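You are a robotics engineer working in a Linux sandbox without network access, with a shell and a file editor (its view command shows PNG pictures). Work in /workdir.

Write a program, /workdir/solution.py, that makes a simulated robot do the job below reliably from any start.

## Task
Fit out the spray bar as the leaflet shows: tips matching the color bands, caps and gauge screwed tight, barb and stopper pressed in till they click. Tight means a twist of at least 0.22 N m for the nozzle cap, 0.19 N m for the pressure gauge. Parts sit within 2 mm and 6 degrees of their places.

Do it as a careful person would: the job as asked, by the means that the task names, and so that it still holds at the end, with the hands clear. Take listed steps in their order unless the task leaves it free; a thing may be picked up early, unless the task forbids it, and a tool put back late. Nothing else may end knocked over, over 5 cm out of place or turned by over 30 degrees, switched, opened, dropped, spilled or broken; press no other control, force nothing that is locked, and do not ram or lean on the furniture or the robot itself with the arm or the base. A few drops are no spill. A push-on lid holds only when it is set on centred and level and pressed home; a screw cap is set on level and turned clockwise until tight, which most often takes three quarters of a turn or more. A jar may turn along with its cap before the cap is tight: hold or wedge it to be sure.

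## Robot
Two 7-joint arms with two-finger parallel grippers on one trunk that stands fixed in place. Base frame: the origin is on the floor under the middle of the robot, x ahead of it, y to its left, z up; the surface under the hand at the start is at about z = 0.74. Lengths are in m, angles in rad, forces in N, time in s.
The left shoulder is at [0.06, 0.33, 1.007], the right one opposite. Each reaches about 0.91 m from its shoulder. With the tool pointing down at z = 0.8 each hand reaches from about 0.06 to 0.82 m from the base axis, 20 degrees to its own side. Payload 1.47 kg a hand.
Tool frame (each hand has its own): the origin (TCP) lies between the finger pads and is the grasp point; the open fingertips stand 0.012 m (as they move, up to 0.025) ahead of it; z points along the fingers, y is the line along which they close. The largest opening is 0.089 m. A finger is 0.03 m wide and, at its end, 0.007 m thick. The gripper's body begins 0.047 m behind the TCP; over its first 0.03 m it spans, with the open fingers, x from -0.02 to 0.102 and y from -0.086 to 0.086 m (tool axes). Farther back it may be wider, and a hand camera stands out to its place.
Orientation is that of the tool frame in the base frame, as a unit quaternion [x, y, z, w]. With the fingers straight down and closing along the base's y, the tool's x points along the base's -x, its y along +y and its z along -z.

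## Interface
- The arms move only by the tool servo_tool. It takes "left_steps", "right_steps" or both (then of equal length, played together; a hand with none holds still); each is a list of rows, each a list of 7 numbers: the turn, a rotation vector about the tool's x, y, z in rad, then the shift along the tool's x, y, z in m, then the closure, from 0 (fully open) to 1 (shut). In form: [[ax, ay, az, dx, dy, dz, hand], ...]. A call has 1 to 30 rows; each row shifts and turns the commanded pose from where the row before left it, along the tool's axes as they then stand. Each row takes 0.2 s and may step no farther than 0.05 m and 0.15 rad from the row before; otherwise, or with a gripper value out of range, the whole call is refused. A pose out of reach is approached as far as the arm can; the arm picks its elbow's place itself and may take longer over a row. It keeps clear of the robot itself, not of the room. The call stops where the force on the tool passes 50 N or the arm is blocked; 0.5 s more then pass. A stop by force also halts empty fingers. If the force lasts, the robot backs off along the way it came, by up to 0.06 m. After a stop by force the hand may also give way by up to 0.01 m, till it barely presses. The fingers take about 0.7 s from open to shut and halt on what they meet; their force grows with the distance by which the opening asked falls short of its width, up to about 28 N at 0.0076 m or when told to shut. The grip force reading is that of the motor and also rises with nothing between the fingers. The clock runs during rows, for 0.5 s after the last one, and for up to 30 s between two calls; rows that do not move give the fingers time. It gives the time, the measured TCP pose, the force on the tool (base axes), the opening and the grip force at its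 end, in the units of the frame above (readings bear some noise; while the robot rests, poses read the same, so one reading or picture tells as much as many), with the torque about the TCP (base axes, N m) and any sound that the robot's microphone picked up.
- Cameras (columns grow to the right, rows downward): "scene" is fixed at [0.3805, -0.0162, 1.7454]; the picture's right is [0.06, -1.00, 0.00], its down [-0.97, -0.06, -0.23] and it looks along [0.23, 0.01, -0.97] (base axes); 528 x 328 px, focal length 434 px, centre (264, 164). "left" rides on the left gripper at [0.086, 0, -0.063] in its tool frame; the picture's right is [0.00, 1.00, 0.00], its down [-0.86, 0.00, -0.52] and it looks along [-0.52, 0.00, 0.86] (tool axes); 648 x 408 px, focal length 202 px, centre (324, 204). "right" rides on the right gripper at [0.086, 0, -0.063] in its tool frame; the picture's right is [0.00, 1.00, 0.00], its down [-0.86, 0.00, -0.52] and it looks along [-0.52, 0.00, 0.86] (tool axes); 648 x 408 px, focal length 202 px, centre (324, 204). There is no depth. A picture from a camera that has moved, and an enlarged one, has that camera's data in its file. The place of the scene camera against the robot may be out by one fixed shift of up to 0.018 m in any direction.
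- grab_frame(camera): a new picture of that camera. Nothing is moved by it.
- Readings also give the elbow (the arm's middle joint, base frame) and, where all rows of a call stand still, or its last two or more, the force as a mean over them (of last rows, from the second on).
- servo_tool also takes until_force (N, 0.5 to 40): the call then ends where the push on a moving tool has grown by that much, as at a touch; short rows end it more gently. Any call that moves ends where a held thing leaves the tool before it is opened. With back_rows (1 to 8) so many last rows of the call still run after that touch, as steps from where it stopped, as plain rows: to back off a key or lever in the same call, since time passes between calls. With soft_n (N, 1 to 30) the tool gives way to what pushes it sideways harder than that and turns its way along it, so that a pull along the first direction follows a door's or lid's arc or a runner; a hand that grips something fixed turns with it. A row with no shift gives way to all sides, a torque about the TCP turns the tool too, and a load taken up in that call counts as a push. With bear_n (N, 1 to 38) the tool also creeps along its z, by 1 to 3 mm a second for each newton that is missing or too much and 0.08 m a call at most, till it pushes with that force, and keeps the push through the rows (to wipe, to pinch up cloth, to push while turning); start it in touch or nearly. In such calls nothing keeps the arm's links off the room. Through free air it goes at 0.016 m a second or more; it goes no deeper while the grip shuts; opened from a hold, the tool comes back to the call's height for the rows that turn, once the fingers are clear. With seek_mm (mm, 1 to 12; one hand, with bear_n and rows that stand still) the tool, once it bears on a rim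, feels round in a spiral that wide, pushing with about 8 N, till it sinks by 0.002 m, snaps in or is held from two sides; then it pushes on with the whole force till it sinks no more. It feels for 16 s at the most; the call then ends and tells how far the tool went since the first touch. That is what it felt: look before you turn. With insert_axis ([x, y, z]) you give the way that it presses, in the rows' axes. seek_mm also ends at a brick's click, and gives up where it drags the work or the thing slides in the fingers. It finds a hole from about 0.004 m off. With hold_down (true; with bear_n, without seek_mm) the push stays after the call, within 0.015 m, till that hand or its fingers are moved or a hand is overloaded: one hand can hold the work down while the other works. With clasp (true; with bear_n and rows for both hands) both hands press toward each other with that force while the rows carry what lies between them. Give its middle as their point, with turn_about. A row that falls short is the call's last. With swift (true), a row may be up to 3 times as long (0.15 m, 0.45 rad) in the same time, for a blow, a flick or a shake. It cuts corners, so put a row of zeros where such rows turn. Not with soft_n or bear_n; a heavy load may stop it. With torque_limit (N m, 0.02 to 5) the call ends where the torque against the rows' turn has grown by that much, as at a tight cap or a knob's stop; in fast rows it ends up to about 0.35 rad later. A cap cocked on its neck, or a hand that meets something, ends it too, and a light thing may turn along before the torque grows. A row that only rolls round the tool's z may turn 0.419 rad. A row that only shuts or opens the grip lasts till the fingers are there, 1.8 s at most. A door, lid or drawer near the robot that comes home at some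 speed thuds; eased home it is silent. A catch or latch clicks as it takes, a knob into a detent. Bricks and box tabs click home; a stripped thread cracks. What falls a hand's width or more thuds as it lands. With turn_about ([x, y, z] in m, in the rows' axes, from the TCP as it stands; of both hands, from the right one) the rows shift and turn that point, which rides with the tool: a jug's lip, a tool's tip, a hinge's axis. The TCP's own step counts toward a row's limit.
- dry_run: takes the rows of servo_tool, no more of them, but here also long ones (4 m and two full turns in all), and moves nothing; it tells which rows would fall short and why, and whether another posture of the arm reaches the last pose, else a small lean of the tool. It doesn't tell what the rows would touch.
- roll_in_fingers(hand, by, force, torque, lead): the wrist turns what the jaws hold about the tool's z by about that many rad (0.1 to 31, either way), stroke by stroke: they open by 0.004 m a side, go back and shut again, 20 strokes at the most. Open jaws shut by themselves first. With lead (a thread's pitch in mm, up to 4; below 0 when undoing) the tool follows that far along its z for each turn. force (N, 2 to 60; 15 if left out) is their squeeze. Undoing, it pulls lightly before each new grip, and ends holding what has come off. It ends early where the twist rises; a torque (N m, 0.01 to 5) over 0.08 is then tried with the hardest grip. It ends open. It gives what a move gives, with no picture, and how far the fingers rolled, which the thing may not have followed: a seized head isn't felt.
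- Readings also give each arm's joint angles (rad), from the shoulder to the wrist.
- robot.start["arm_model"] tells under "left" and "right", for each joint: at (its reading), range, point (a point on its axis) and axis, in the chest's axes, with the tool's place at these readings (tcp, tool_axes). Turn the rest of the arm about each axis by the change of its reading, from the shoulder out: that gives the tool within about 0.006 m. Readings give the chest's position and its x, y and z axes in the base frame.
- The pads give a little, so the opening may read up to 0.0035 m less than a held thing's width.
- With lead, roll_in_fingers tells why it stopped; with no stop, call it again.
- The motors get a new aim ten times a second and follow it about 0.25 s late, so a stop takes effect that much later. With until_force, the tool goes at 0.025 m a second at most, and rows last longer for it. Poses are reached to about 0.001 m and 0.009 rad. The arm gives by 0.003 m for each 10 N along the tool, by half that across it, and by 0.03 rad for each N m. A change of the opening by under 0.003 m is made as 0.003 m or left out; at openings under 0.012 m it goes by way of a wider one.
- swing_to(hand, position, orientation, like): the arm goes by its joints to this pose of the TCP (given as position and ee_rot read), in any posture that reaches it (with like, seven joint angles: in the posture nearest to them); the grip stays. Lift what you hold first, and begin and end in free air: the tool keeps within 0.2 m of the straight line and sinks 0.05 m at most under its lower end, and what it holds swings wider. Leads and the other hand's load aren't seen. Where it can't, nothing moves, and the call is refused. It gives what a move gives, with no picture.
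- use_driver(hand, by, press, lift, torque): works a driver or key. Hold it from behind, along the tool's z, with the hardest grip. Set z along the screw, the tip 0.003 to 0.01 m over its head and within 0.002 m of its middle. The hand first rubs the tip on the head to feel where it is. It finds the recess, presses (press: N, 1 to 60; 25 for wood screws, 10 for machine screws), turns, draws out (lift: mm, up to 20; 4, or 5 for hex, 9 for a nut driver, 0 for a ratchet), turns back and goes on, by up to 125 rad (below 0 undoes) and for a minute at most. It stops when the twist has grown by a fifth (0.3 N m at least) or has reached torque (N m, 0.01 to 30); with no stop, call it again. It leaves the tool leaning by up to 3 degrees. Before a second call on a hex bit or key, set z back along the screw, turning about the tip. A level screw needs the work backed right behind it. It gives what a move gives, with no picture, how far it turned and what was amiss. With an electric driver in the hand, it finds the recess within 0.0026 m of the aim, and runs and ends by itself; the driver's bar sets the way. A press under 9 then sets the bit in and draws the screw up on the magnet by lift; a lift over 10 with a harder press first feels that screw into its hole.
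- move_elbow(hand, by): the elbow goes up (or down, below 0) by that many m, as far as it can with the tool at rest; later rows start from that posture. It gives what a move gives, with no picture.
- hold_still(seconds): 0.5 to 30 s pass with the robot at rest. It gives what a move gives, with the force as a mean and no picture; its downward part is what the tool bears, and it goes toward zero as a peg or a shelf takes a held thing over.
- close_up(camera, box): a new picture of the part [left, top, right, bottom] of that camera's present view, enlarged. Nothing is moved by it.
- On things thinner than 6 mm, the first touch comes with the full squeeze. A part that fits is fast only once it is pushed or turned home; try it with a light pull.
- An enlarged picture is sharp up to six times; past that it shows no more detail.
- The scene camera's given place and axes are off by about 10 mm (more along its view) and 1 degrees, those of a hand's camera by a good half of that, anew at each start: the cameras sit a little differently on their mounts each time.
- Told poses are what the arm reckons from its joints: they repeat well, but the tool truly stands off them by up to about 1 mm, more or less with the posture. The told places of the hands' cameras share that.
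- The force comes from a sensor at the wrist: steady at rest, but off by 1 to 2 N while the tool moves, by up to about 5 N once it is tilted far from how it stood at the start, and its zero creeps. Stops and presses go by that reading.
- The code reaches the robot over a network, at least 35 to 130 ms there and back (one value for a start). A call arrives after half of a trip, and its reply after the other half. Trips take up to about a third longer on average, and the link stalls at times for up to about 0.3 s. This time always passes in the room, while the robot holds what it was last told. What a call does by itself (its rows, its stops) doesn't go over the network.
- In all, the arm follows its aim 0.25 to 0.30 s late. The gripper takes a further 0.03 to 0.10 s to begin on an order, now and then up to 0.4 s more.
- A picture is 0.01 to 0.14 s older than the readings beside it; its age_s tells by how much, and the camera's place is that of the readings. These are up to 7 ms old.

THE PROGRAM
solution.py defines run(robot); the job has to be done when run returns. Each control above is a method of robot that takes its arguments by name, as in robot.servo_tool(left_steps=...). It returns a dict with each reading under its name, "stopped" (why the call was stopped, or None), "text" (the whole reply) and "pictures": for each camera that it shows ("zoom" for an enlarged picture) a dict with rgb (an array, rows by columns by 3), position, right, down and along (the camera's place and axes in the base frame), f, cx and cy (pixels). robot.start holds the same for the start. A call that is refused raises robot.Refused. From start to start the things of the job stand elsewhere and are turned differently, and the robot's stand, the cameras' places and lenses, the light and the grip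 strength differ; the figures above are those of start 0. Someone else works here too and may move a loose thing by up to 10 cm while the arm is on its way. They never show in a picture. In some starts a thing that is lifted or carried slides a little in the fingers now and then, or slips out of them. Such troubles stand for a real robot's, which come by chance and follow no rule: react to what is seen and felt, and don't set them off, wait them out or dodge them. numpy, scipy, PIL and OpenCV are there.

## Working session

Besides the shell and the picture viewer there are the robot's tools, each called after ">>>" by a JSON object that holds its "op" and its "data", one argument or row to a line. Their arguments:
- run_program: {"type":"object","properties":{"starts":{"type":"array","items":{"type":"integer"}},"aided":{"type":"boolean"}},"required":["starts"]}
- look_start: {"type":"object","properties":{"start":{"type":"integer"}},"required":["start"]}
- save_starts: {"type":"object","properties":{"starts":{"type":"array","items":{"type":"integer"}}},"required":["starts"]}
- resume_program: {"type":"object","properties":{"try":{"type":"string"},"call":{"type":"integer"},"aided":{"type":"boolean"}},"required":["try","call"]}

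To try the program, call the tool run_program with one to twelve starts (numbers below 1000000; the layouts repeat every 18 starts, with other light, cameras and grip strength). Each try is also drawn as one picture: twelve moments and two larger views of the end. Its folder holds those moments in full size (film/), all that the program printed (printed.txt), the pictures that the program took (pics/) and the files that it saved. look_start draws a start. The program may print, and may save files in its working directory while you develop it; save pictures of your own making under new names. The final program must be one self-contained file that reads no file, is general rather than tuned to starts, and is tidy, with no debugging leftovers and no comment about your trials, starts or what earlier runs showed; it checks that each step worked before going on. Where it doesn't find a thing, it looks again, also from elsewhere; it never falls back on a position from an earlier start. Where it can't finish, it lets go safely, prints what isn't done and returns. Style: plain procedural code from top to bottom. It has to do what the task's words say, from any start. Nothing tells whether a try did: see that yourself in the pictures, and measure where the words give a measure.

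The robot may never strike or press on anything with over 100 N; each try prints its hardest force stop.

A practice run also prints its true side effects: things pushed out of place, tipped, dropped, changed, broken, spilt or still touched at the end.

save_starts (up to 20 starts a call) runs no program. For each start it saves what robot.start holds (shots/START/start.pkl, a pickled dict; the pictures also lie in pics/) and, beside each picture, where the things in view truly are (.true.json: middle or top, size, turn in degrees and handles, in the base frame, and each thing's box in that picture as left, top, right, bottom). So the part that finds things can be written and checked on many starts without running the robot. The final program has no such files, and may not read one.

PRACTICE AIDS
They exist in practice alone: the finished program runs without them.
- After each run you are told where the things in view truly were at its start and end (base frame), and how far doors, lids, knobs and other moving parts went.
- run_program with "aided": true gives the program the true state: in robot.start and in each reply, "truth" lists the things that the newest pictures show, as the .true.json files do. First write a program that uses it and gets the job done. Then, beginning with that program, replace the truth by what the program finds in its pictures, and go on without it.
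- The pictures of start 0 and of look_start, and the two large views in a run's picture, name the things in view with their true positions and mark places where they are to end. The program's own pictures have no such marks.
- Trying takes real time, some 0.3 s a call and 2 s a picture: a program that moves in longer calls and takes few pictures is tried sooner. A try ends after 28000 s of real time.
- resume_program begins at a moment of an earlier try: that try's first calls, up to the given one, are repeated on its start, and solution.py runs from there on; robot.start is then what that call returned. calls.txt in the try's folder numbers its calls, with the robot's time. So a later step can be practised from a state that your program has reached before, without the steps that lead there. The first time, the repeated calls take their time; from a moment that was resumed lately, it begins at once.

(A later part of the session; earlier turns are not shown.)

```bash
cd /workdir && cat dev/src/c_plan.py dev/src/d_look.py
```

```text
# ---------------------------------------------------------------- choosing how to take and place a part

# Per kind, in mm: how deep its foot ends under the port's rim, and how far over its foot the fingers
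# must stay to let it in.
SEATS = {"strainer": (33.3, 17), "gasket": (6.7, -1), "tip": (2.7, 5.5), "cap": (12.5, 1), "gauge": (10, 16),
         "barb": (14, 15), "stopper": (12.5, 7)}
# Per kind: the tilts at which it may be let go on the table, each with the tilt that it then takes.
RELEASES = {"strainer": ((0, 0), (83, 83)), "gasket": ((0, 0), (30, 0)), "tip": ((0, 0), (28, 0), (101, 101)),
            "cap": ((0, 0), (35, 0), (90, 90)), "gauge": ((0, 0), (50, 50)), "barb": ((0, 0), (97, 97)),
            "stopper": ((0, 0), (90, 90))}
SCREWED = ("cap", "gauge")
JAW_ROOM = 6 * MM
MARGINS = (0, 2, 4, 7)
HEADINGS = np.arange(-180, 180, 10) * DEG


def seat_of(kind):
    return np.array(SEATS[kind.split()[-1]]) * MM


def grips_for(kind):
    """The sound ways to hold a kind of part between the pads.

    Each has the tool's lean while the part is upright, the part's foot in the tool frame, the width
    held, how well the pads cover it, and the height of the fingers' lowest corner over the foot.
    """
    known = world.setdefault("grips", {})
    if kind not in known:
        pieces = [(np.abs(piece[:, 0]).max(), piece[:, 2].min(), piece[:, 2].max())
                  for piece in KINDS[kind][1] + KINDS[kind][2]]
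        grid = np.meshgrid(np.arange(-180, 180, 5) * DEG, np.arange(-28, 29, 2) * MM, np.arange(-45.5, 50) * MM)
        lean, ahead, lowest = (values.reshape(-1, 1) for values in grid)
        high = lowest + finger_drop(lean, fingertip(2 * radius_of(kind)))
        width, cover, tip = np.zeros((3, len(lean)))

        def depth(s, h, end):
            x, z = (s - ahead) * np.cos(lean) + (h - high) * np.sin(lean), (s - ahead) * np.sin(lean) - (h - high) * np.cos(lean)
            return np.minimum(0.015 - np.abs(x), np.minimum(end - 0.001 - z, z - end + 0.037))

        for radius, bottom, top in sorted(pieces, key=lambda piece: (piece[0], piece[2] - piece[1])):
            end = fingertip(2 * radius)
            section = np.meshgrid(np.linspace(-radius, radius, 7), (bottom, top))
            touched = (depth(section[0].ravel(), section[1].ravel(), end) > -1.5 * MM).any(1)
            held = np.clip(depth(0, np.linspace(bottom, top, 7)[1:-1], end) / min(3 * MM, 0.3 * (top - bottom) + 1e-9), 0, 1).mean(1)
            touched |= held > 0
            width[touched], tip[touched] = 2 * radius, end
            cover[touched] = held[touched] * (top - bottom > 2.5 * MM)
        lean, ahead, high = lean[:, 0], ahead[:, 0], high[:, 0]
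        foot = np.column_stack([-ahead * np.cos(lean) - high * np.sin(lean), 0 * lean, high * np.cos(lean) - ahead * np.sin(lean)])
        grips = {"lean": lean, "foot": foot, "width": width, "cover": cover, "tip": tip, "ahead": ahead,
                 "lowest": high - finger_drop(lean, tip)}
        known[kind] = {name: values[cover > 0.2] for name, values in grips.items()}
    return known[kind]


def finger_drop(lean, tip):
    """How far the fingers' lowest corner lies under the TCP."""
    return (tip - 0.5 * MM) * np.cos(lean) + 15.5 * MM * np.abs(np.sin(lean))


def skin(piece, spacing):
    """Points all over a box."""
    low, high = piece.min(0), piece.max(0)
    points = np.stack(np.meshgrid(*[np.linspace(a, b, int((b - a) / spacing) + 2) for a, b in zip(low, high)]), -1).reshape(-1, 3)
    return points[(np.isclose(points, low) | np.isclose(points, high)).any(1)]


def gripper_points(width):
    """Points on the fingers, shut on that width and opened, and points on the rest of the hand."""
    known = world.setdefault("skins", {})
    if width not in known:
        opened = gripper_pieces(width + JAW_ROOM)
        known[width] = (np.concatenate([skin(piece, 0.004) for piece in opened[:4] + gripper_pieces(width)[:2]]),
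                        np.concatenate([skin(piece, 0.012) for piece in opened[4:]]))
    return known[width]


def obstacles(without):
    """The pieces of all that stands on the table, but for one loose part or one port's neck."""
    things = [thing for thing in world["racks"] + world["parts"] if thing is not without]
    pieces = [piece for thing in things for piece in solid(thing)]
    pieces += [piece for peg in pegs() if without is None or across(peg["foot"], without["foot"]) > 3 * MM for piece in placed(peg, PEG)]
    fitted = [piece for piece in fitted_pieces()
              if without is None or "holds" not in without or across(piece.mean(0), without["foot"]) > 0.01 or piece[:, 2].max() < TABLE + 0.05]
    return pieces + fitted + world["leaflet"]


def height_maps(centre, pieces):
    """Heights around a place in cells of 1 mm, once for each of the margins."""
    corner = centre[:2] - 0.35
    heights = np.full((700, 700), TABLE, np.float32)
    for piece in sorted(pieces, key=lambda piece: piece[:, 2].max()):
        cells = np.round((piece[:, 1::-1] - corner[::-1]) / MM).astype(np.int32)
        cv2.fillConvexPoly(heights, cv2.convexHull(cells), float(piece[:, 2].max()))
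    discs = [cv2.getStructuringElement(cv2.MORPH_ELLIPSE, (2 * margin + 1,) * 2) for margin in MARGINS]
    return corner, [cv2.dilate(heights, disc) for disc in discs]


def room_under(maps, margin, points):
    """For each set of points, the least height by which they clear what is under them."""
    corner, layers = maps
    cells = np.clip(np.round((points[..., :2] - corner) / MM).astype(int), 0, 699)
    return (points[..., 2] - layers[margin][cells[..., 0], cells[..., 1]]).min(-1)


def stances(thing):
    """The headings from which a thing can be held, each with the difference from its upright lean."""
    axis = thing["axes"][:, 2]
    tilt, heading = np.arccos(np.clip(axis[2], -1, 1)), np.arctan2(axis[1], axis[0])
    if abs(axis[2]) > 0.995:
        return HEADINGS, np.full(len(HEADINGS), -tilt)
    return np.array([heading, heading + np.pi]), np.array([-tilt, tilt])


def can_stand(thing, grips, floor):
    """Which grips leave the tool at a workable lean with the fingers over the floor."""
    good = np.zeros(len(grips["lean"]), bool)
    for offset in set(stances(thing)[1]):
        lean = wrap(grips["lean"] + offset)
        height = thing["foot"][2] - grips["foot"][:, 0] * np.sin(lean) + grips["foot"][:, 2] * np.cos(lean)
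        good |= (lean > -38 * DEG) & (lean < 68 * DEG) & (height - finger_drop(lean, grips["tip"]) > floor + 0.3 * MM)
    return good


def pose_costs(places, headings, leans, width, maps):
    """For each hand, what speaks against gripping something that wide in each of these tool poses."""
    axes = np.array([tool_axes(heading, lean) for heading, lean in zip(headings, leans)])
    fingers, body = (places[:, None] + points @ axes.transpose(0, 2, 1) for points in gripper_points(width))
    tight = [room_under(maps, margin, fingers) < 0.2 * MM for margin in range(4)]
    cost = (np.select(tight, [1e3, 5.0, 2.0, 0.7], 0.0) + np.interp(room_under(maps, 3, body), (0.002, 0.003, 0.012), (3, 1.5, 0))
            + 1e3 * ((room_under(maps, 2, body) < 0.002) | (leans < -38 * DEG) | (leans > 68 * DEG)))
    costs = {}
    for hand in SIDE:
        under_wrist = wrist_places(hand, places, axes)[:, None] + np.r_[RING[::3] * 0.04 - UP * 0.05, [-UP * 0.065]]
        askew = np.abs(wrap(headings - outward(hand, places.mean(0))))
        costs[hand] = (cost + np.interp(stretch(hand, places, axes), (0.22, 0.24, 0.33, 0.4, 0.6, 0.637, 0.638), (1e3, 3, 1.2, 0, 0, 1.5, 1e3))
                       + 1e3 * (room_under(maps, 3, under_wrist) < 0.008)
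                       + 0.5 * askew + 2.0 * np.maximum(leans, 0) * np.sin(np.minimum(askew, np.pi / 2)) ** 2 * (leans > 0.6))
        for place, heading, lean in arms[hand]["failed"]:
            costs[hand] += 2.0 * ((np.linalg.norm(places - place, axis=1) < 0.02)
                                  & (np.abs(wrap(headings - heading)) + np.abs(leans - lean) < 16 * DEG))
    return costs


def stance_costs(thing, grip, maps):
    """The tool poses that hold a thing with that grip, and their costs."""
    headings, offsets = stances(thing)
    leans = wrap(grip["lean"] + offsets)
    places = thing["foot"] - np.array([tool_axes(heading, lean) for heading, lean in zip(headings, leans)]) @ grip["foot"]
    return list(zip(places, headings, leans)), pose_costs(places, headings, leans, grip["width"], maps)


def stroke_around(costs, best):
    """How many heading steps are free on either side of the best one, up to 60 degrees."""
    return [next(step for step in range(1, 8) if step == 7 or costs[(best + way * step) % len(costs)] > 5) - 1 for way in (1, -1)]


def plan_move(part, goal, port=None, hands=tuple(SIDE)):
    """The best hand, grip and tool poses to bring a part to a goal pose, or None."""
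    kind = part["kind"]
    grips = grips_for(kind)
    depth, least = seat_of(kind)
    usable = can_stand(part, grips, floor_at(middle(part))) & can_stand(goal, grips, TABLE)
    base = 4 * (1 - grips["cover"]) + np.abs(grips["ahead"]) / 0.03
    if port:
        usable &= (grips["lowest"] >= least) & (grips["lean"] > -1 * DEG)
        base = base + np.abs(grips["lean"] - 32 * DEG) / (20 * DEG) + (grips["lowest"] - least) / 0.02 * (kind not in ("strainer", "gasket"))
        base = base + np.maximum(0, least + 0.003 - grips["lowest"]) / 0.003 * (kind == "strainer")
    else:
        base = base + np.abs(wrap(grips["lean"] + stances(part)[1][0])) / (90 * DEG)
    here, there = height_maps(part["foot"], obstacles(part)), height_maps(goal["foot"], obstacles(port or part))
    best, tried = {"cost": 15.0}, set()
    for index in np.flatnonzero(usable)[np.argsort(base[usable])]:
        grip = {name: values[index] for name, values in grips.items()}
        alike = (grip["lean"], round(grip["ahead"] / (0.004 if grip["cover"] > 0.6 else 0.002)), round(grip["lowest"] / 0.003))
        if base[index] >= best["cost"] or len(tried) > 900:
            break
        if alike in tried:
            continue
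        tried.add(alike)
        picks, pick_costs = stance_costs(part, grip, here)
        if min(pick_costs[hand].min() for hand in hands) + base[index] >= best["cost"]:
            continue
        sunk = 0 if not port else depth if kind in SCREWED else min(depth, grip["lowest"] - 0.001)
        puts, put_costs = stance_costs(dict(goal, foot=goal["foot"] - UP * sunk), grip, there)
        for hand in hands:
            pick, put = pick_costs[hand].argmin(), put_costs[hand].argmin()
            cost = base[index] + pick_costs[hand][pick] + put_costs[hand][put] + 0.5 * (hand != world["at work"])
            stroke = stroke_around(put_costs[hand], put) if port and kind in SCREWED else (6, 6)
            cost += np.interp(sum(stroke), (3, 4, 10), (1e3, 2, 0))
            if cost < best["cost"]:
                best = {"cost": cost, "hand": hand, "grip": grip, "pick": picks[pick], "put": puts[put],
                        "stroke": (puts[put][1] + stroke[0] * 10 * DEG, puts[put][1] - stroke[1] * 10 * DEG)}
    return best if "hand" in best else None


def plan_fitting(part, port):
    return plan_move(part, {"kind": part["kind"], "foot": port["foot"], "axes": np.eye(3)}, port)


def free_spots():
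    """Three places on the bare table that both hands reach easily, the best first."""
    corner, layers = height_maps(np.array([0.5, 0.0]), obstacles(None))
    room = cv2.distanceTransform((layers[0] < TABLE + MM).astype(np.uint8), cv2.DIST_L2, 5) * MM
    spots = []
    for spot in np.mgrid[0.44:0.63:0.01, -0.26:0.27:0.01].reshape(2, -1).T:
        row, column = ((spot - corner) / MM).astype(int)
        spots.append((min(room[row, column], 0.08) - 0.15 * across(spot, (0.53, 0)), spot))
    kept = []
    for _, spot in sorted(spots, key=lambda entry: -entry[0]):
        if len(kept) < 3 and all(across(spot, other) > 0.08 for other in kept):
            kept.append(spot)
    return kept


def rests_at(spot, kind):
    """Poses in which a part can be let go on a spot of the table, each with the pose in which it comes to rest."""
    for tilts in RELEASES[kind.split()[-1]]:
        for heading in np.array([0, 35, -35, 180, 145, -145]) * DEG if tilts[0] else (0,):
            poses = [resting(kind, tilt * DEG, heading, TABLE) for tilt in tilts]
            yield [dict(pose, foot=pose["foot"] + np.r_[spot - middle(pose)[:2], 0]) for pose in poses]


def plan_relay(part, port):
    """The best move to a free spot from which the part can be brought to its port, or None."""
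    plans = []
    for spot in free_spots():
        for release, rest in rests_at(spot, part["kind"]):
            first = plan_move(part, release)
            if first:
                second = plan_fitting(rest, port)
                further = 15 + 5 * (abs(rest["axes"][2, 2] - part["axes"][2, 2]) < 0.1)
                plans.append(dict(first, rest=rest, cost=first["cost"] + (second["cost"] if second else further)))
                if plans[-1]["cost"] < 4:
                    return plans[-1]
        if any(plan["cost"] < 8 for plan in plans):
            break
    return min(plans, key=lambda plan: plan["cost"], default=None)


def plan_tamping(port, top):
    """The hand and the pose that put the edge of the shut fingertips on a port's middle, that high over its rim."""
    headings, leans = (values.ravel() for values in np.meshgrid(HEADINGS[9:28], np.arange(30, 61, 5) * DEG))
    edge = (-14.5 * MM, 0, fingertip(0) - MM)
    places = port["foot"] + UP * top - np.array([tool_axes(*turn) @ edge for turn in zip(headings, leans)])
    costs = pose_costs(places, headings, leans, 0.0, height_maps(port["foot"], obstacles(port)))
    for hand in SIDE:
        costs[hand] += (leans - 30 * DEG) / (20 * DEG) + (hand != world["at work"]) + 0.6 * np.abs(wrap(headings - aim(world["at work"])[1]))
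    hand = min(SIDE, key=lambda hand: costs[hand].min())
    best = costs[hand].argmin()
    return hand, (places[best], headings[best], leans[best])


def plan_pinch(part):
    """For a crowded part: any hold across its middle by which it can be carried to a free spot, or None."""
    centre, points, floor = middle(part), np.concatenate(solid(part)), floor_at(middle(part))
    here, spot = height_maps(centre, obstacles(part)), np.r_[free_spots()[0], centre[2] + TABLE - floor]
    grid = np.meshgrid(np.arange(-30, 61, 5) * DEG, np.arange(-12, 13, 3) * MM, np.arange(2, 21, 3) * MM)
    leans, sideways, back = (values.ravel() for values in grid)
    best = {"cost": 14.0}
    for heading in np.arange(-90, 91, 10) * DEG:
        spread = (points - centre) @ level(heading + np.pi / 2)
        width = round(np.ptp(spread), 3)
        tip = fingertip(width)
        pinched = centre + level(heading + np.pi / 2) * (spread.max() + spread.min()) / 2
        places = pinched - np.array([tool_axes(heading, lean) @ (x, 0, tip - z) for lean, x, z in zip(leans, sideways, back)])
        over = places[:, 2] - finger_drop(leans, tip) > floor + 0.5 * MM
        if not over.any():
            continue
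        edge = np.minimum(0.015 - np.abs(sideways), back)[over]
        costs = pose_costs(places[over], np.full(over.sum(), heading), leans[over], width, here)
        for hand in SIDE:
            cost = costs[hand] + np.interp(edge, (0.002, 0.008), (4, 0)) + np.abs(leans[over]) + width / 0.04
            if cost.min() < best["cost"]:
                index = np.flatnonzero(over)[cost.argmin()]
                best = {"cost": cost.min(), "hand": hand, "pick": (places[index], heading, leans[index]),
                        "grip": {"width": width, "tip": tip, "loose": True}}
    if "hand" not in best:
        return None
    turn = np.clip(wrap(2 * (outward(best["hand"], spot) - stances(part)[0][0])) / 2, -1.2, 1.2) * (len(stances(part)[0]) == 2)
    put = orbit((best["pick"][0] + spot - centre, *best["pick"][1:]), spot, turn)
    spin = Rotation.from_rotvec(UP * turn).as_matrix()
    return dict(best, put=put, rest=dict(part, foot=spot + spin @ (part["foot"] - centre), axes=spin @ part["axes"]))


# ---------------------------------------------------------------- looking around

SURVEYS = ((0, 0), (-0.06, 0.07), (0.04, -0.08))


def put_to_work(hand):
    """One hand works at a time; the other waits at its side of the table."""
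    if world["at work"] != hand:
        park(OTHER[hand])
        world["at work"] = hand
    for lean in (31 * DEG, 40 * DEG, 22 * DEG):
        if arms[hand]["calibrated"]:
            return
        travel(hand, (np.array([0.5 + lean / 10, 0.42 * SIDE[hand], 1.02]), 0.0, lean))
        arms[hand]["calibrated"] = calibrate(hand)


def look_down(hand, spot, height, heading, zoom, shift=(0, 0)):
    """A picture of a spot of the table from that high over it, or over a place beside it."""
    put_to_work(hand)
    eye = np.r_[spot[:2] + shift, TABLE + height]
    for lean in np.array([14, 22, 30]) * DEG + 0.6 * np.arctan(max(0, -shift[0]) / height):
        axes = tool_axes(heading, lean)
        pose = (eye - axes @ CAMERA_PLACE, heading, lean)
        if stretch(hand, pose[0], axes) < 0.63:
            break
    travel(hand, within_reach(hand, pose))
    return view_of(hand, np.r_[spot[:2], TABLE], zoom)


def survey(shift):
    """Pictures of the whole table."""
    spots = {"left": [(0.46, 0.3), (0.74, 0.3)], "right": [(0.46, -0.3), (0.74, -0.3), (0.74, 0.0), (0.46, 0.0)]}
    return [look_down(hand, np.array(spot), 0.38, 0.0, 1.7, shift)
            for hand in (world["at work"], OTHER[world["at work"]]) for spot in spots[hand]]


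def take_in_the_table():
    """Find the leaflet, the racks, the bar and the loose parts."""
    for shift in SURVEYS:
        views = survey(shift)
        stands = find_stands(views)
        if stands:
            front = look_down(world["at work"], stands[0], 0.3, 0.0, 1.7, (-0.2, shift[1]))
            found = find_ports(views + [front], *stands)
            world.update(leaflet=find_leaflet(views), racks=[])
            world["racks"] = find_racks(views)
            if found:
                world["bar"], world["ports"] = found
                world["parts"] = find_parts(views + [front])
                if pegs():
                    return
    if "bar" not in world:
        raise Trouble("the bar and its colour bands were not found")


def look_again(shift, spot):
    """Find the racks and the loose parts anew, with one more view of a spot."""
    views = [look_down(world["at work"], spot, 0.27, outward(world["at work"], spot), 1.7, shift)] + survey(shift)
    racks = find_racks(views)
    world["racks"] = racks + [rack for rack in world["racks"] if rack["kind"] not in [new["kind"] for new in racks]]
    world["parts"] = find_parts(views)


def look_closely(hand, part):
    """Bring what is known of a part and its neighbours up to date, by two views from close by."""
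    spot = middle(part)
    aside = np.array([-0.05 * (spot[0] < world["bar"]["foot"][0]), 0.07 * SIDE[hand]])
    views = [look_down(hand, spot, 0.25, outward(hand, spot), 2.3, shift) for shift in (aside, (0, 0))]
    seen = [dict(new, close=across(middle(new), spot) < 0.1 and in_plain_sight(views[1], new) or overlap(new, part))
            for new in find_parts(views)]
    world["parts"] = seen + [old for old in world["parts"] if old is not part and not in_plain_sight(views[1], old)
                             and not any(overlap(old, new) for new in seen)]
    note("close", [(new["kind"], round(new["agreed"], 2)) for new in seen if across(middle(new), spot) < 0.015])
```

```bash
cd /workdir && sed -n 1,290p dev/src/e_job.py
```

```text
# ---------------------------------------------------------------- taking and carrying

def in_the_hand(hand):
    """The held part's pose in the room."""
    (place, axes), held = tool_pose(hand), arms[hand]["held"]
    return {"kind": held["kind"], "foot": place + axes @ held["foot"], "axes": axes @ held["axes"]}


def against_the_hand(hand, part):
    """A part's pose in the tool frame."""
    place, axes = tool_pose(hand)
    return {"kind": part["kind"], "foot": (part["foot"] - place) @ axes, "axes": axes.T @ part["axes"]}


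def holding(hand):
    held = arms[hand]["held"]
    return held is not None and held["width"] - 2.2 * MM < opening(hand) < held["width"] + 4 * MM


def jaw_gap(hand):
    return round(opening(hand) if arms[hand]["held"] else FULL_OPEN * (1 - arms[hand]["closure"]), 3)


def load(hand):
    """The pieces of the held part in the tool frame."""
    return solid(arms[hand]["held"]) if arms[hand]["held"] else []


def clear_heights(hand, poses, margin, room):
    """For each pose, the height of the tool at which the hand and its load clear what stands under them."""
    points = np.concatenate(list(gripper_points(jaw_gap(hand))) + load(hand))
    maps = height_maps((poses[0][0] + poses[-1][0]) / 2, obstacles(None))
    return np.array([place[2] + room - room_under(maps, margin, place + points @ tool_axes(heading, lean).T)
                     for place, heading, lean in poses])


def in_the_clear(hand, start, end):
    """Both poses, raised to one height at which the hand and its load clear all between them."""
    height = max(start[0][2], end[0][2], *clear_heights(hand, [start] + leg(start, end, 0.008), 2, 4 * MM))
    return [raised(pose, height - pose[0][2]) for pose in (start, end)]


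def skim(hand, end):
    """Move over to a pose, or to the place above it, as low as is safe; returns whether the tool got there."""
    poses = [aim(hand)] + [within_reach(hand, step) for step in leg(aim(hand), end, 0.018, 0.08)[:-1]] + [end]
    least = [TABLE + 0.03 + finger_drop(lean, 0.025) for _, _, lean in poses]
    heights = maximum_filter1d(np.maximum(least, clear_heights(hand, poses, 3, 0.012)), 5)
    heights[[0, -1]] = np.maximum(heights[[0, -1]], (poses[0][0][2], end[0][2]))
    apart = np.abs(np.subtract.outer(range(len(poses)), range(len(poses))))
    heights = (heights - 0.02 * apart).max(1)
    return go_along(hand, [raised(pose, height - pose[0][2]) for pose, height in zip(poses, heights)])


def stand_back(hand, pose, target, size):
    """The pose drawn back so that the camera sees a target past the fingers, from as straight above as it can."""
    place, heading, lean = pose
    axes, ahead = tool_axes(heading, lean), level(heading)
    eye, near = place + axes @ CAMERA_PLACE, place + np.concatenate(gripper_pieces(jaw_gap(hand))[:2] + load(hand)) @ axes.T
    drop = eye[2] - target[2]
    shadows = eye + (near - eye) * drop / np.maximum(0.02, eye[2] - near[:, 2:])
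    wanted = max((shadows @ ahead).max() + size, eye @ ahead - drop * np.tan(max(0, 6 * DEG - lean)))
    return within_reach(hand, (place - ahead * min(0.1, wanted - target @ ahead), heading, lean))


def come_down(hand, pose):
    """Go to a pose in free air, the last part straight down and ready for a touch; loads are carried low."""
    low = arms[hand]["held"] or across(aim(hand)[0], pose[0]) < 0.12 and not twisted(hand)
    if not (low and skim(hand, unwound(hand, pose))):
        travel(hand, pose)
    if lower_to(hand, pose[0][2], 6.0, 0):
        raise Trouble("the %s hand met something on its way down" % hand)


def grasp(part, plan):
    """Look at a part once more from close by, and shut the fingers on it as planned."""
    hand, grip, kind = plan["hand"], plan["grip"], part["kind"]
    arms[hand]["closure"] = 1 - (grip["width"] + JAW_ROOM) / FULL_OPEN
    pick = unwound(hand, plan["pick"])
    corner, size = pick[0][2] - finger_drop(pick[2], grip["tip"]), np.ptp(np.concatenate(solid(part))[:, :2], axis=0).max()
    above = raised(pick, max(0.02, TABLE + 0.045 - corner))
    lookout = stand_back(hand, (*above[:2], max(above[2], -10 * DEG)), middle(part), size / 2 + 4 * MM)
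    lookout, above = in_the_clear(hand, lookout, above)
    come_down(hand, lookout)
    seen = fit(view_of(hand, middle(part), 3 if size > 0.025 else 4.5), part, ON_A_FLOOR, (4, 2, 1, 0.6))
    note("hover", kind, (middle(seen) - middle(part)) / MM, seen["match"])
    if seen["match"] < 0.3 or across(middle(seen), middle(part)) > 5 * MM:
        raise Trouble("the %s is not where it was seen" % kind)
    turn = wrap(stances(seen)[0][0] - stances(part)[0][0])
    pick = orbit((pick[0] + seen["foot"] - part["foot"], *pick[1:]), seen["foot"], turn)
    settle(hand, raised(pick, above[0][2] - pick[0][2]), 0.6 * MM, 3)
    on_the_floor = corner < floor_at(middle(part)) + MM and kind == "gasket"
    touched = lower_to(hand, pick[0][2] - 4 * MM * on_the_floor, 4.0, 4 * MM + 4 * MM * on_the_floor)
    note("down", touched, (tool_pose(hand)[0] - pick[0]) / MM, reading(hand, "wrist_force"))
    if touched and tool_pose(hand)[0][2] > pick[0][2] + 2 * MM:
        raise Trouble("the fingers met something beside the " + kind)
    if not touched and not on_the_floor:
        settle(hand, pick, 0.7 * MM, 3)
    width = set_jaws(hand, grip["width"] - 4.5 * MM if kind == "gasket" else 0)
    note("shut", width / MM, reading(hand, "grasp_force"), reading(hand, "wrist_force"))
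    if not (0.4 * grip["width"] if "loose" in grip else grip["width"] - 2.5 * MM) < width < grip["width"] + 2.5 * MM:
        raise Trouble("the jaws did not shut on the " + kind)
    held = against_the_hand(hand, seen)
    if "loose" not in grip:
        axis = unit(held["axes"][:, 2] * (1, 0, 1))
        held.update(foot=held["foot"] * (1, 0, 1), axes=np.column_stack([np.cross((0, 1, 0), axis), (0, 1, 0), axis]))
    arms[hand]["held"] = dict(held, width=width)


def pick_up(part, plan):
    """Grip a part and lift it; a stance that fails is shunned from then on."""
    hand = plan["hand"]
    put_to_work(hand)
    try:
        grasp(part, plan)
        world["parts"] = [other for other in world["parts"] if other is not part]
        glide(hand, raised(aim(hand), 0.02), stride=0.005)
        if not holding(hand):
            raise Trouble("the %s did not come up with the fingers" % part["kind"])
    except Trouble:
        arms[hand]["failed"].append(plan["pick"])
        part["close"] = False
        raise


def see_held(hand):
    """Measure how the part lies in the fingers; its height and tilt change only if it has clearly slid."""
    part, (_, heading, _) = in_the_hand(hand), aim(hand)
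    size = radius_of(part["kind"])
    view = view_of(hand, middle(part), 2.5 if size > 0.0125 else 3.5 if size > 0.01 else 5)
    sideways = level(heading + np.pi / 2)
    flat = [shift(level(heading), 0.004), shift(sideways, 0.002)]
    still = fit(view, part, flat, (3, 1.5, 0.8, 0.4))
    slid = fit(view, part, flat + [shift(UP, 0.005), twist(sideways, 8 * DEG)], (5, 3, 1.5, 0.8, 0.4))
    tilt = (slid["axes"][:, 2] - part["axes"][:, 2]) @ level(heading)
    note("held", part["kind"], ((still["foot"] - part["foot"]) @ tool_axes(heading, 0) / MM)[:2], still["match"], "slid", (slid["foot"] - part["foot"]) @ tool_axes(heading, 0) * (1, 1, -1) / MM, np.degrees(tilt), slid["match"], opening(hand) / MM)
    clearly = abs(slid["foot"][2] - part["foot"][2]) > 4.5 * MM or abs(tilt) > 8 * DEG
    seen = slid if clearly and slid["match"] > still["match"] + 0.1 else still
    if not holding(hand):
        raise Trouble("the %s has slipped out" % part["kind"])
    if seen["match"] > 0.4:
        arms[hand]["held"].update(against_the_hand(hand, seen))
    return seen["match"] > 0.4


def upright_over(hand, foot, heading):
    """The tool pose that holds the part upright with its foot at that place."""
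    held = arms[hand]["held"]
    lean = np.arctan2(held["axes"][0, 2], -held["axes"][2, 2])
    return foot - tool_axes(heading, lean) @ held["foot"], heading, lean


def let_go(hand):
    set_jaws(hand, min(FULL_OPEN, opening(hand) + JAW_ROOM))
    arms[hand]["held"] = None
    clear = raised(aim(hand), 0.03)
    if follow(hand, leg(aim(hand), clear, 0.008)):
        glide(hand, clear)


def set_down(hand, rest, put):
    """Leave the held part on the table, to be looked at anew."""
    come_down(hand, raised(put, 0.025))
    if rest["axes"][2, 2] > 0.99 and rest["kind"] in ("strainer", "gauge", "barb", "stopper") and put[2] > -15 * DEG:
        see_held(hand)
        glide(hand, upright_over(hand, in_the_hand(hand)["foot"], aim(hand)[1]))
    lower_to(hand, aim(hand)[0][2] - (np.concatenate(solid(in_the_hand(hand)))[:, 2].min() - TABLE) - 6 * MM, 3.0, 12 * MM)
    note("set", (in_the_hand(hand)["foot"] - rest["foot"]) / MM, reading(hand, "wrist_force"))
    world["parts"].append(dict(rest, agreed=1.0, close=False))
    let_go(hand)


# ---------------------------------------------------------------- putting parts into ports

def see_port(view, port):
    """Find a port's bore, darker or more coloured than its rim, or the tip in it; the known bar is moved to match."""
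    rim = covered(view, placed(port, [drum(0, 0, 13)])) & ~covered(view, placed(port, [drum(0, 0, 9.5)]))
    off = tones(view) - np.median(tones(view)[rim], 0)
    view["bore"] = view["bore", ] = (np.hypot(off[..., 0], off[..., 1]) - off[..., 2] - 0.05) / 0.5
    mark = port["holds"][2] if len(port["holds"]) > 2 else port
    tries = [fit(view, dict(mark, foot=mark["foot"] + start), ON_A_FLOOR[:2], (2.5, 1.5, 0.8, 0.4))
             for start in np.r_[RING[:1] * 0, RING[::6] * 2.5 * MM]]
    seen = max(tries, key=lambda seen: seen["match"])
    moved = seen["foot"] - mark["foot"]
    note("port", mark["kind"], (moved / MM)[:2], seen["match"])
    if seen["match"] > 0.45:
        for thing in [world["bar"]] + world["ports"] + [part for other in world["ports"] for part in other["holds"]]:
            thing["foot"] = thing["foot"] + moved


def present(hand, port, heading):
    """Hold the part next to its port, measure both from the one pose, and bring it over the port."""
    over = UP * (0.022 if arms[hand]["held"]["kind"] == "cap" else 0.008)
    pose = unwound(hand, upright_over(hand, port["foot"] + over, heading))
    lookout, above = in_the_clear(hand, stand_back(hand, pose, port["foot"], 14 * MM), pose)
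    come_down(hand, lookout)
    if not see_held(hand) and port["kind"] == "nozzle":
        raise Trouble("the %s sits askew in the fingers" % arms[hand]["held"]["kind"])
    see_port(view_of(hand, port["foot"], 6), port)
    pose = upright_over(hand, port["foot"] + over, aim(hand)[1])
    if abs(pose[2] - lookout[2]) > 12 * DEG:
        raise Trouble("the %s has turned in the fingers" % arms[hand]["held"]["kind"])
    glide(hand, raised(pose, max(0, above[0][2] - pose[0][2])))
    settle(hand, pose)


def depth_in(hand, port):
    return port["foot"][2] - in_the_hand(hand)["foot"][2]


def finger_room(hand, port):
    """How far the fingers' lowest corner is over a port's rim."""
    return tool_pose(hand)[0][2] - finger_drop(aim(hand)[2], fingertip(opening(hand))) - port["foot"][2]


def feed(hand, port, enough, depth, force):
    """Lower the held part into the port; where it stops short of deep enough, press and then feel round for the way in."""
    start, kind = aim(hand), arms[hand]["held"]["kind"]
    for offset in np.r_[RING[:1] * 0, RING[::12] * 3 * MM]:
        if offset.any():
            glide(hand, raised(aim(hand), 3 * MM))
            settle(hand, (np.r_[(start[0] + offset)[:2], aim(hand)[0][2]], *start[1:]), 0.6 * MM, 1)
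        touched = lower_to(hand, aim(hand)[0][2] - depth + depth_in(hand, port), 4.0, depth + 4 * MM)
        note("feed", offset[:2] / MM, touched, depth_in(hand, port) / MM, finger_room(hand, port) / MM, (in_the_hand(hand)["foot"] - port["foot"])[:2] / MM, reading(hand, "wrist_force"))
        for attempt in range(4):
            before = depth_in(hand, port)
            if not holding(hand):
                raise Trouble("the %s has slipped out" % kind)
            if before > enough:
                return
            press(hand, force, 1.4, **({"seek_mm": 4} if attempt else {}))
            note("sought", depth_in(hand, port) / MM, finger_room(hand, port) / MM, (in_the_hand(hand)["foot"] - port["foot"])[:2] / MM)
            if attempt and depth_in(hand, port) < min(enough, before + MM):
                break
    raise Trouble("the %s does not go into its port" % kind)


def put_in(hand, port):
    """Put the held part into its port as far as the fingers allow, and let it go."""
    kind = arms[hand]["held"]["kind"]
    depth, room = seat_of(kind)[0], finger_room(hand, port) + depth_in(hand, port)
    if kind == "strainer":
        feed(hand, port, min(15 * MM, room - 3 * MM), min(depth, room) - 1.5 * MM, 8.0)
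    elif kind == "gasket":
        feed(hand, port, room - 2.5 * MM, room + 3 * MM, 8.0)
    elif port["kind"] == "nozzle":
        feed(hand, port, depth - 0.9 * MM, depth + 4 * MM, 12.0)
    else:
        feed(hand, port, 5 * MM, depth, 10.0)
    let_go(hand)


def seated(port, kind):
    return {"kind": kind, "foot": port["foot"] - UP * seat_of(kind)[0], "axes": np.eye(3)}


def top_of(kind):
    """How far a seated part stands over its port's rim."""
    return max(piece[:, 2].max() for piece in KINDS[kind][1] + KINDS[kind][2]) - seat_of(kind)[0]


def look_into(port, kind):
    """The part as a look from straight above shows it upright in its port, or None."""
    top = port["foot"] + UP * max(0, top_of(kind))
    hand, pose = plan_tamping(port, top[2] - port["foot"][2] + 0.018)
    put_to_work(hand)
    arms[hand]["closure"] = 0.75
    come_down(hand, in_the_clear(hand, stand_back(hand, pose, top, radius_of(kind) + 4 * MM), pose)[0])
    view, part = view_of(hand, top, 6 if radius_of(kind) < 0.015 else 4), seated(port, kind)
    seen = fit(view, part, [shift((1, 0, 0), 0.002), shift((0, 1, 0), 0.002), shift(UP, 0.002)], (3, 2, 1, 0.6, 0.4))
    note("sits", kind, (seen["foot"] - part["foot"]) / MM, seen["match"])
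    return seen if seen["match"] > 0.4 and across(seen["foot"], part["foot"]) < 3 * MM else None


def tamp(port, kind, force, aside=0.0):
    """Press on a part in its port with the edge of the shut fingertips; returns how far over its seat it stays."""
    hand, pose = plan_tamping(port, top_of(kind))
    put_to_work(hand)
    pose = unwound(hand, (pose[0] + level(pose[1]) * aside, *pose[1:]))
    above = raised(pose, 0.012 - min(0, top_of(kind)))
    come_down(hand, above)
    set_jaws(hand, 0)
    settle(hand, above, 0.6 * MM, 2)
    lower_to(hand, pose[0][2] - 3 * MM, 4.0, 10 * MM)
    first = tool_pose(hand)[0][2] - pose[0][2]
    over = press(hand, force, 2.4, soft_n=3.0) - pose[0][2]
    note("tamp", first / MM, over / MM, (tool_pose(hand)[0] - pose[0])[:2] / MM, np.degrees(pose[1:]), world["heard"])
    glide(hand, raised(aim(hand), 0.015))
    return over
```

```bash
cd /workdir && sed -n 290,540p dev/src/e_job.py; cat dev/src/z_log.py dev/mk.sh dev/xs.py dev/xr.py dev/mkstate.py dev/vz.py dev/tr.sh
```

```text
    return over


def press_home(port, kind):
    """Seat a gasket, or press the barb or the stopper till it clicks."""
    for force, aside in ((25.0, 0), (38.0, 0), (38.0, 2.5 * MM), (38.0, -2.5 * MM)):
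        over = tamp(port, kind, force, aside)
        if "snap" in world["heard"] or kind == "gasket" and over < 1.2 * MM:
            return
    raise Trouble("the %s does not go home" % kind)


# ---------------------------------------------------------------- screwing

PITCH = 1.45 * MM / (2 * np.pi)
# Per kind: the twist to reach, in N m, and the least turn after which it may come.
THREADS = {"cap": (0.33, 250 * DEG), "gauge": (0.3, 800 * DEG)}


def twist_on(hand, port):
    """The torque about a port's axis that the wrist reads, counterclockwise from above."""
    lever = tool_pose(hand)[0] - port["foot"]
    return (reading(hand, "wrist_torque") + np.cross(lever, reading(hand, "wrist_force")))[2]


def as_measured(hand):
    """The pose in which the tool stands, and so the one in which it pushes least."""
    place, axes = tool_pose(hand)
    return place, aim(hand)[1] + wrap(np.arctan2(axes[0, 1], -axes[1, 1]) - aim(hand)[1]), aim(hand)[2]


def turn_clockwise(hand, port, angle, press):
    """Swing the tool about a port's axis, following the thread; returns whether the twist rose on the way."""
    start = raised(as_measured(hand), -press)
    turns = -np.linspace(0, angle, int(angle / 0.1) + 2)[1:]
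    poses = [raised(orbit(start, port["foot"], turn), turn * PITCH) for turn in turns]
    return any(follow(hand, poses[first:first + 7], free=False, torque_limit=0.2) for first in range(0, len(poses), 7))


def pull_tight(hand, port, wanted):
    """Turn on in small steps while the twist rises, till it is the wanted one; returns whether it got there."""
    slack, twists = twist_on(hand, port), []
    for step in range(14):
        follow(hand, [orbit(aim(hand), port["foot"], -2 * DEG)] * 2, free=False)
        twist = twist_on(hand, port) - slack
        twists.append(twist)
        if twist > wanted or step > 1 and twist < 0.08:
            break
    note("pull", np.array(twists) * 100)
    return twist > wanted


def regrip(hand, port, home, heading, turned):
    """Swing the open jaws round the part to that heading and shut them again."""
    pose = raised(orbit(home, port["foot"], heading - home[1]), -turned * PITCH)
    turns = np.linspace(aim(hand)[1] - heading, 0, int(abs(aim(hand)[1] - heading) / 0.12) + 2)[1:]
    follow(hand, [orbit(pose, port["foot"], turn) for turn in turns])
    settle(hand, pose, MM, 1)
    set_jaws(hand, 0)
    if not holding(hand):
        raise Trouble("the %s is no longer on its port" % arms[hand]["held"]["kind"])


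def unscrew(hand, port, home, stroke, turned):
    """Turn a part back off its thread; ends holding it."""
    while turned > -0.5:
        set_jaws(hand, arms[hand]["held"]["width"] + 9 * MM)
        regrip(hand, port, home, stroke[1], max(0, turned))
        start, turns = as_measured(hand), np.linspace(0, stroke[0] - stroke[1], 24)[1:]
        follow(hand, [raised(orbit(start, port["foot"], turn), turn * PITCH) for turn in turns], free=False)
        turned -= turns[-1]


def screw_in(hand, port, plan):
    """Set the held cap or gauge on its thread and turn it clockwise, stroke by stroke, till it is tight."""
    kind, width = arms[hand]["held"]["kind"], arms[hand]["held"]["width"]
    wanted, least_turn = THREADS[kind]
    feed(hand, port, 6 * MM if kind == "cap" else 4 * MM, seat_of(kind)[0] + MM, 10.0)
    home, turned = aim(hand), 0.0
    stroke = np.array(plan["stroke"]) + home[1] - plan["put"][1]
    while turned < least_turn + 4 * np.pi:
        start, tight = aim(hand)[1], False
        while not tight and aim(hand)[1] > stroke[1] + 5 * DEG:
            if turn_clockwise(hand, port, aim(hand)[1] - stroke[1], 2.5 * MM * (turned < np.pi)):
                tight = pull_tight(hand, port, wanted)
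        turned += start - aim(hand)[1]
        loaded = twist_on(hand, port)
        force = reading(hand, "wrist_force")
        set_jaws(hand, width + 9 * MM)
        note("turn", np.degrees(turned), (tool_pose(hand)[0] - home[0])[2] / MM, depth_in(hand, port) / MM, force, loaded - twist_on(hand, port), tight, world["heard"])
        if tight and loaded - twist_on(hand, port) > 0.85 * wanted:
            if turned > least_turn:
                return let_go(hand)
            unscrew(hand, port, home, stroke, turned)
            raise Trouble("the %s was cocked on its thread" % kind)
        regrip(hand, port, home, stroke[0], turned)
    raise Trouble("the %s does not get tight" % kind)


# ---------------------------------------------------------------- the job

def best_plan(kind, port):
    """The known part of that kind that is best taken next, and the plan to fit it or to move it to a better place."""
    wanted = sum(1 for other_kind, other in steps() if other_kind == kind and not is_fitted(kind, other))
    parts = sorted((part for part in world["parts"] if part["kind"] == kind), key=lambda part: -part["agreed"])[:wanted]
    parts.sort(key=lambda part: (middle(part) - port["foot"]) @ (port["foot"] - world["ports"][6]["foot"]), reverse=True)
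    choices = []
    for part in parts:
        choices.append((part, plan_fitting(part, port) or {"cost": np.inf}))
        if choices[-1][1]["cost"] < 4:
            break
    part, plan = min(choices, key=lambda choice: choice[1]["cost"], default=(None, None))
    if part is None or not part.get("close") or plan["cost"] < 4:
        return part, plan
    for part, _ in sorted(choices, key=lambda choice: choice[0] is not part):
        relay = plan_relay(part, port) or plan_pinch(part)
        if relay and relay["cost"] + 0.5 < plan["cost"]:
            return part, relay
        if "hand" in plan:
            break
    return part, plan


def choose(kind, port):
    """A closely seen part of that kind with its plan; looks over the table again if none is known."""
    for shift in SURVEYS:
        for _ in range(8):
            part, plan = best_plan(kind, port)
            if part is None:
                break
            if part.get("close"):
                if "hand" not in plan:
                    raise Trouble("no way was found to take the " + kind)
                return part, plan
            look_closely(plan.get("hand", "left" if middle(part)[1] > 0 else "right"), part)
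        look_again(shift, port["foot"])
    raise Trouble("no %s was found" % kind)


def make_safe():
    """After a mishap: put down what the hand still holds, or else open it and raise it; returns whether it held."""
    hand = world["at work"]
    take_stock(hand)
    if not holding(hand):
        let_go(hand)
        return False
    try:
        glide(hand, raised(aim(hand), 0.02), stride=0.005)
        part, spot = in_the_hand(hand), free_spots()[0]
        move = np.r_[spot - middle(part)[:2], TABLE - np.concatenate(solid(part))[:, 2].min()]
        heading = outward(hand, np.r_[spot, 0])
        put = orbit((aim(hand)[0] + move, *aim(hand)[1:]), np.r_[spot, 0], heading - aim(hand)[1])
        set_down(hand, dict(part, foot=part["foot"] + move), put)
    except Trouble:
        take_stock(hand)
        let_go(hand)
        return False
    return True


def steps():
    """The kinds of part with their ports, in the leaflet's order."""
    inlet, gauge_port, *nozzles, flush_port = world["ports"]
    return ([("strainer", port) for port in nozzles] + [("gasket", port) for port in nozzles]
            + [(port["band"] + " tip", port) for port in nozzles] + [("cap", port) for port in nozzles]
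            + [("gauge", gauge_port), ("barb", inlet), ("stopper", flush_port)])


def is_fitted(kind, port):
    return any(part["kind"] == kind for part in port["holds"])


def bring(kind, port):
    """Take a part of that kind to its port, by way of the table where one grip will not do, and put it in."""
    for _ in range(5):
        part, plan = choose(kind, port)
        hand = plan["hand"]
        note("PLAN", kind, middle(part)[:2] / MM, round(np.degrees(np.arccos(part["axes"][2, 2].clip(-1, 1)))), "relay" * ("rest" in plan), hand, plan["cost"], np.degrees([plan["pick"][1], plan["pick"][2], plan["put"][1], plan["put"][2]]), plan["grip"].get("lowest", 0) / MM, plan["grip"].get("ahead", 0) / MM, plan["grip"].get("cover", 0.0))
        pick_up(part, plan)
        if "rest" not in plan:
            present(hand, port, plan["put"][1])
            world["heard"] = ""
            return screw_in(hand, port, plan) if kind in SCREWED else put_in(hand, port)
        set_down(hand, plan["rest"], unwound(hand, plan["put"]))
    raise Trouble("the %s cannot be brought into a good pose" % kind)


def fit_part(kind, port):
    """Fit one part and check it; after a mishap, see first whether it has ended up in its port."""
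    fallen_in = False
    for _ in range(6):
        try:
            if not fallen_in:
                bring(kind, port)
            port["holds"].append(seated(port, kind))
            if kind not in SCREWED and not look_into(port, kind):
                raise Trouble("the %s does not sit in its port" % kind)
            if kind in ("gasket", "barb", "stopper"):
                press_home(port, kind)
            return
        except Trouble as trouble:
            note("TROUBLE", trouble, tool_pose(world["at work"])[0])
            port["holds"] = [part for part in port["holds"] if part["kind"] != kind]
            spot = tool_pose(world["at work"])[0]
            if not make_safe():
                seen = across(spot, port["foot"]) < 0.08 and look_into(port, kind)
                fallen_in = bool(seen) and kind not in SCREWED
                if not seen:
                    look_again(SURVEYS[0], spot)
                elif not fallen_in:
                    world["parts"].append(dict(seen, foot=port["foot"] - UP * 7 * MM, agreed=2.0, close=True))
    raise Trouble("the %s could not be fitted" % kind)


def begin(robot):
    world.update({"robot": robot, "readings": robot.start, "at work": None, "heard": ""})
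    for hand in SIDE:
        lens = robot.start["pictures"][hand]
        arms[hand] = {"aim": (None, -np.pi * SIDE[hand], 0.0), "closure": 0.0, "held": None, "failed": [],
                      "eye": CAMERA_PLACE, "eye_axes": CAMERA_AXES, "calibrated": False,
                      "lens": {"f": lens["f"], "centre": np.array([lens["cx"], lens["cy"]]), "size": np.array(lens["rgb"].shape[1::-1])}}
        take_stock(hand)
    put_to_work("left")
    take_in_the_table()


def do_the_job():
    for kind, port in steps():
        if not is_fitted(kind, port):
            checkpoint(tag=kind)
            fit_part(kind, port)


def run(robot):
    try:
        begin(robot)
        do_the_job()
    except Trouble as trouble:
        print("Stopped:", trouble)
    for hand in SIDE:
        park(hand)


# ================= DEV ONLY =================
import pickle as _pk, time as _time, traceback as _tb, base64 as _b64, zlib as _zl, copy as _cp
_LOG=[]; _VIEWS=[]; _NP=[0]; _NOTES=[]; _CHK={}
def note(*a):
    _NOTES.append(' '.join(str(x) for x in ['%4.0f'%world['readings']['clock'],len(_LOG)]+[(np.round(x,2 if np.ndim(x)==0 else 1)+0.0).tolist() if isinstance(x,(float,np.ndarray,np.floating)) else x for x in a]))
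    if a[0]=='TROUBLE': print(_NOTES[-1][:90].replace('TROUBLE ',''))
def checkpoint(**extra):
    _CHK[len(_LOG)]=_pk.dumps(({k:v for k,v in world.items() if k not in('robot','readings','grips','skins')},arms,extra))
def restore(robot):
    w,a,extra=_pk.loads(_zl.decompress(_b64.b64decode(_STATE)))
    world.update(w); arms.update(a); world.update(robot=robot,readings=robot.start)
    return extra
_ask=ask
def ask(control, **a):
    try: r=_ask(control, **a)
    except Exception as e:
        _LOG.append((control,a,{'text':'REFUSED '+str(e),'_pics':{}})); raise
    rec={k:v for k,v in r.items() if k not in('pictures',)}
    rec['_pics']={c:{k:v for k,v in p.items() if k!='rgb'} for c,p in (r.get('pictures') or {}).items()}
    if rec['_pics']: rec['_n']=_NP[0]; _NP[0]+=1
    _LOG.append((control,a,rec)); return r
_take_view=take_view
def take_view(hand, box):
    v=_take_view(hand, box)
    import sys
    f=sys._getframe(1); names=[]
    while f and len(names)<4: names.append(f.f_code.co_name); f=f.f_back
    v['n']=_NP[0]-1
    _VIEWS.append(dict({k:x for k,x in v.items() if k!='rgb'},call=len(_LOG),stack=names))
    return v
def _dump(robot):
    st={k:v for k,v in robot.start.items() if k!='pictures'}
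    st['pictures']={c:{k:v for k,v in p.items() if k!='rgb'} for c,p in (robot.start.get('pictures') or {}).items()}
    _pk.dump(dict(log=_LOG,views=_VIEWS,start=st,notes=_NOTES,arms=arms,chk=_CHK),open('log.pkl','wb')); open('notes.txt','w').write('\n'.join(_NOTES)+'\n')
_run=run
def run(robot):
    try: _run(robot)
    except Exception: _NOTES.append(_tb.format_exc()); print('CRASH',_tb.format_exc()[-100:])
    finally: _dump(robot)
#!/bin/bash
cd /workdir; cat dev/src/a_base.py dev/src/b_vision.py dev/src/c_plan.py dev/src/d_look.py dev/src/e_job.py "$@" dev/src/z_log.py > solution.py && python3 -c "import ast;ast.parse(open('/workdir/solution.py').read())"

_steps = steps
def steps():
    pick = world.setdefault("pick", int(abs(world["bar"]["foot"][1]) * 1e5) % 4)
    return [(kind, port) for kind, port in _steps() if port["kind"] != "nozzle" or port is world["ports"][2 + pick]]

def do_the_job():
    for kind, port in steps():
        if not is_fitted(kind, port):
            checkpoint(tag=kind)
            try:
                fit_part(kind, port)
            except Trouble as trouble:
                note("TROUBLE GIVEUP", trouble)
                print("GIVEUP", trouble)

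def begin(robot):
    restore(robot)
# usage: mkstate.py RUN [own call number]  -> dev/state.py, prints the call to resume from
import sys; sys.path.insert(0,'/workdir/dev')
from lg import *; import base64,zlib
L=load(sys.argv[1] if '/' in sys.argv[1] else int(sys.argv[1])); total=len(open(L['dir']+'/calls.txt').read().strip().split('\n')); off=total-sum('REFUSED' not in r['text'][:8] for c,a,r in L['log'])
if len(sys.argv)<3:
    print('offset',off,[(k,pickle.loads(v)[2].get('tag','')) for k,v in L['chk'].items()]); sys.exit()
k=int(sys.argv[2]); open('/workdir/dev/state.py','w').write('\n_STATE=%r\n'%base64.b64encode(zlib.compress(L['chk'][k])))
print('resume',os.path.basename(L['dir']),'call',off+k-sum('REFUSED' in r['text'][:8] for c,a,r in L['log'][:k]))
import sys; sys.path.insert(0,'/workdir/dev')
from lg import *; from mont import mont
import time
for _f in ('a_base','b_vision'): exec(open('/workdir/dev/src/%s.py'%_f).read())
def draw(v,things,im=None,col=(0,255,255),txt=True):
    im=bgr(v) if im is None else im
    for t in things:
        P,n=outline_of(v,t)
        for p in project(v,P): cv2.circle(im,(int(p[0]*16-8),int(p[1]*16-8)),8,col,-1,cv2.LINE_AA,4)
        if txt and len(P):
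            p=project(v,P).max(0); cv2.putText(im,'%s %.2f'%(t['kind'][:5],t.get('match',0)),(int(p[0])-20,int(p[1])+8),0,0.38,(255,255,255),1,cv2.LINE_AA)
    return im
def survey_views(d):
    L=load(d)
    for h in SIDE:
        arms[h]=dict(L['arms'][h]); 
        if 'table' not in arms[h]:
            i=[i for i,v in enumerate(L['views']) if v['hand']==h][0]; arms[h]['table']=np.median(chroma(view(L,i)['rgb'][:80]),(0,1))
    return L,[view(L,i) for i,v in enumerate(L['views']) if v['f']<400 and 'calibrate' not in v['stack'] and v['call']<=32][:7]
exec(open('/workdir/dev/src/c_plan.py').read())
def setup(d):
    L,vs=survey_views(d); world['racks']=[]; world['at work']='left'
    world['leaflet']=find_leaflet(vs[:6]); world['racks']=find_racks(vs[:6]); world['bar'],world['ports']=find_ports(vs,*find_stands(vs[:6]))
    world['parts']=find_parts(vs)
    return L,vs
def short(p):
    if not p: return 'NONE'
    g=p['grip']
    return '%s c%.1f lean %d/%d/%d head %d/%d ahead %.0f low %.1f w %.0f cov %.2f str %d'%(p['hand'][0],p['cost'],*np.degrees([p['pick'][2],g['lean'],p['put'][2],p['pick'][1],p['put'][1]]).round(),g['ahead']*1e3,g['lowest']*1e3,g['width']*1e3,g['cover'],round(np.degrees(p['stroke'][0]-p['stroke'][1])))
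def at_check(d,call=None):
    L=load(d); ks=[k for k in sorted(L['chk']) if call is None or k<=call]; w,a,e=pickle.loads(L['chk'][ks[-1]])
    world.update(w); arms.update({h:dict(L['arms'][h]) for h in SIDE}); return L
def crop(v,pt,mm,size,im=None):
    im=bgr(v) if im is None else im; c=project(v,np.array(pt)); s=size/(2*mm*pixels_per_mm(v,np.array(pt)))
    return cv2.warpAffine(im,np.array([[s,0,size/2-s*(c[0]-.5)],[0,s,size/2-s*(c[1]-.5)]]),(size,size),flags=cv2.INTER_CUBIC)
def sheet(ims,cols,f='/workdir/v/a.png'):
    ims=[im if im.ndim==3 else cv2.cvtColor(im,cv2.COLOR_GRAY2BGR) for im in ims]; ims+= [ims[0]*0]*(-len(ims)%cols)
    cv2.imwrite(f,np.vstack([np.hstack(ims[i:i+cols]) for i in range(0,len(ims),cols)]))
def grey(a,lo,hi): return (np.clip((a-lo)/(hi-lo),0,1)*255).astype(np.uint8)
#!/bin/bash
# tr.sh RUNDIR before after [nth]: notes around the nth TROUBLE
n=$(grep -n TROUBLE /workdir/runs/$1/notes.txt | sed -n "${4:-1}p" | cut -d: -f1); sed -n "$((n-$2>0?n-$2:1)),$((n+$3))p" /workdir/runs/$1/notes.txt | cut -c1-${W:-190}
```

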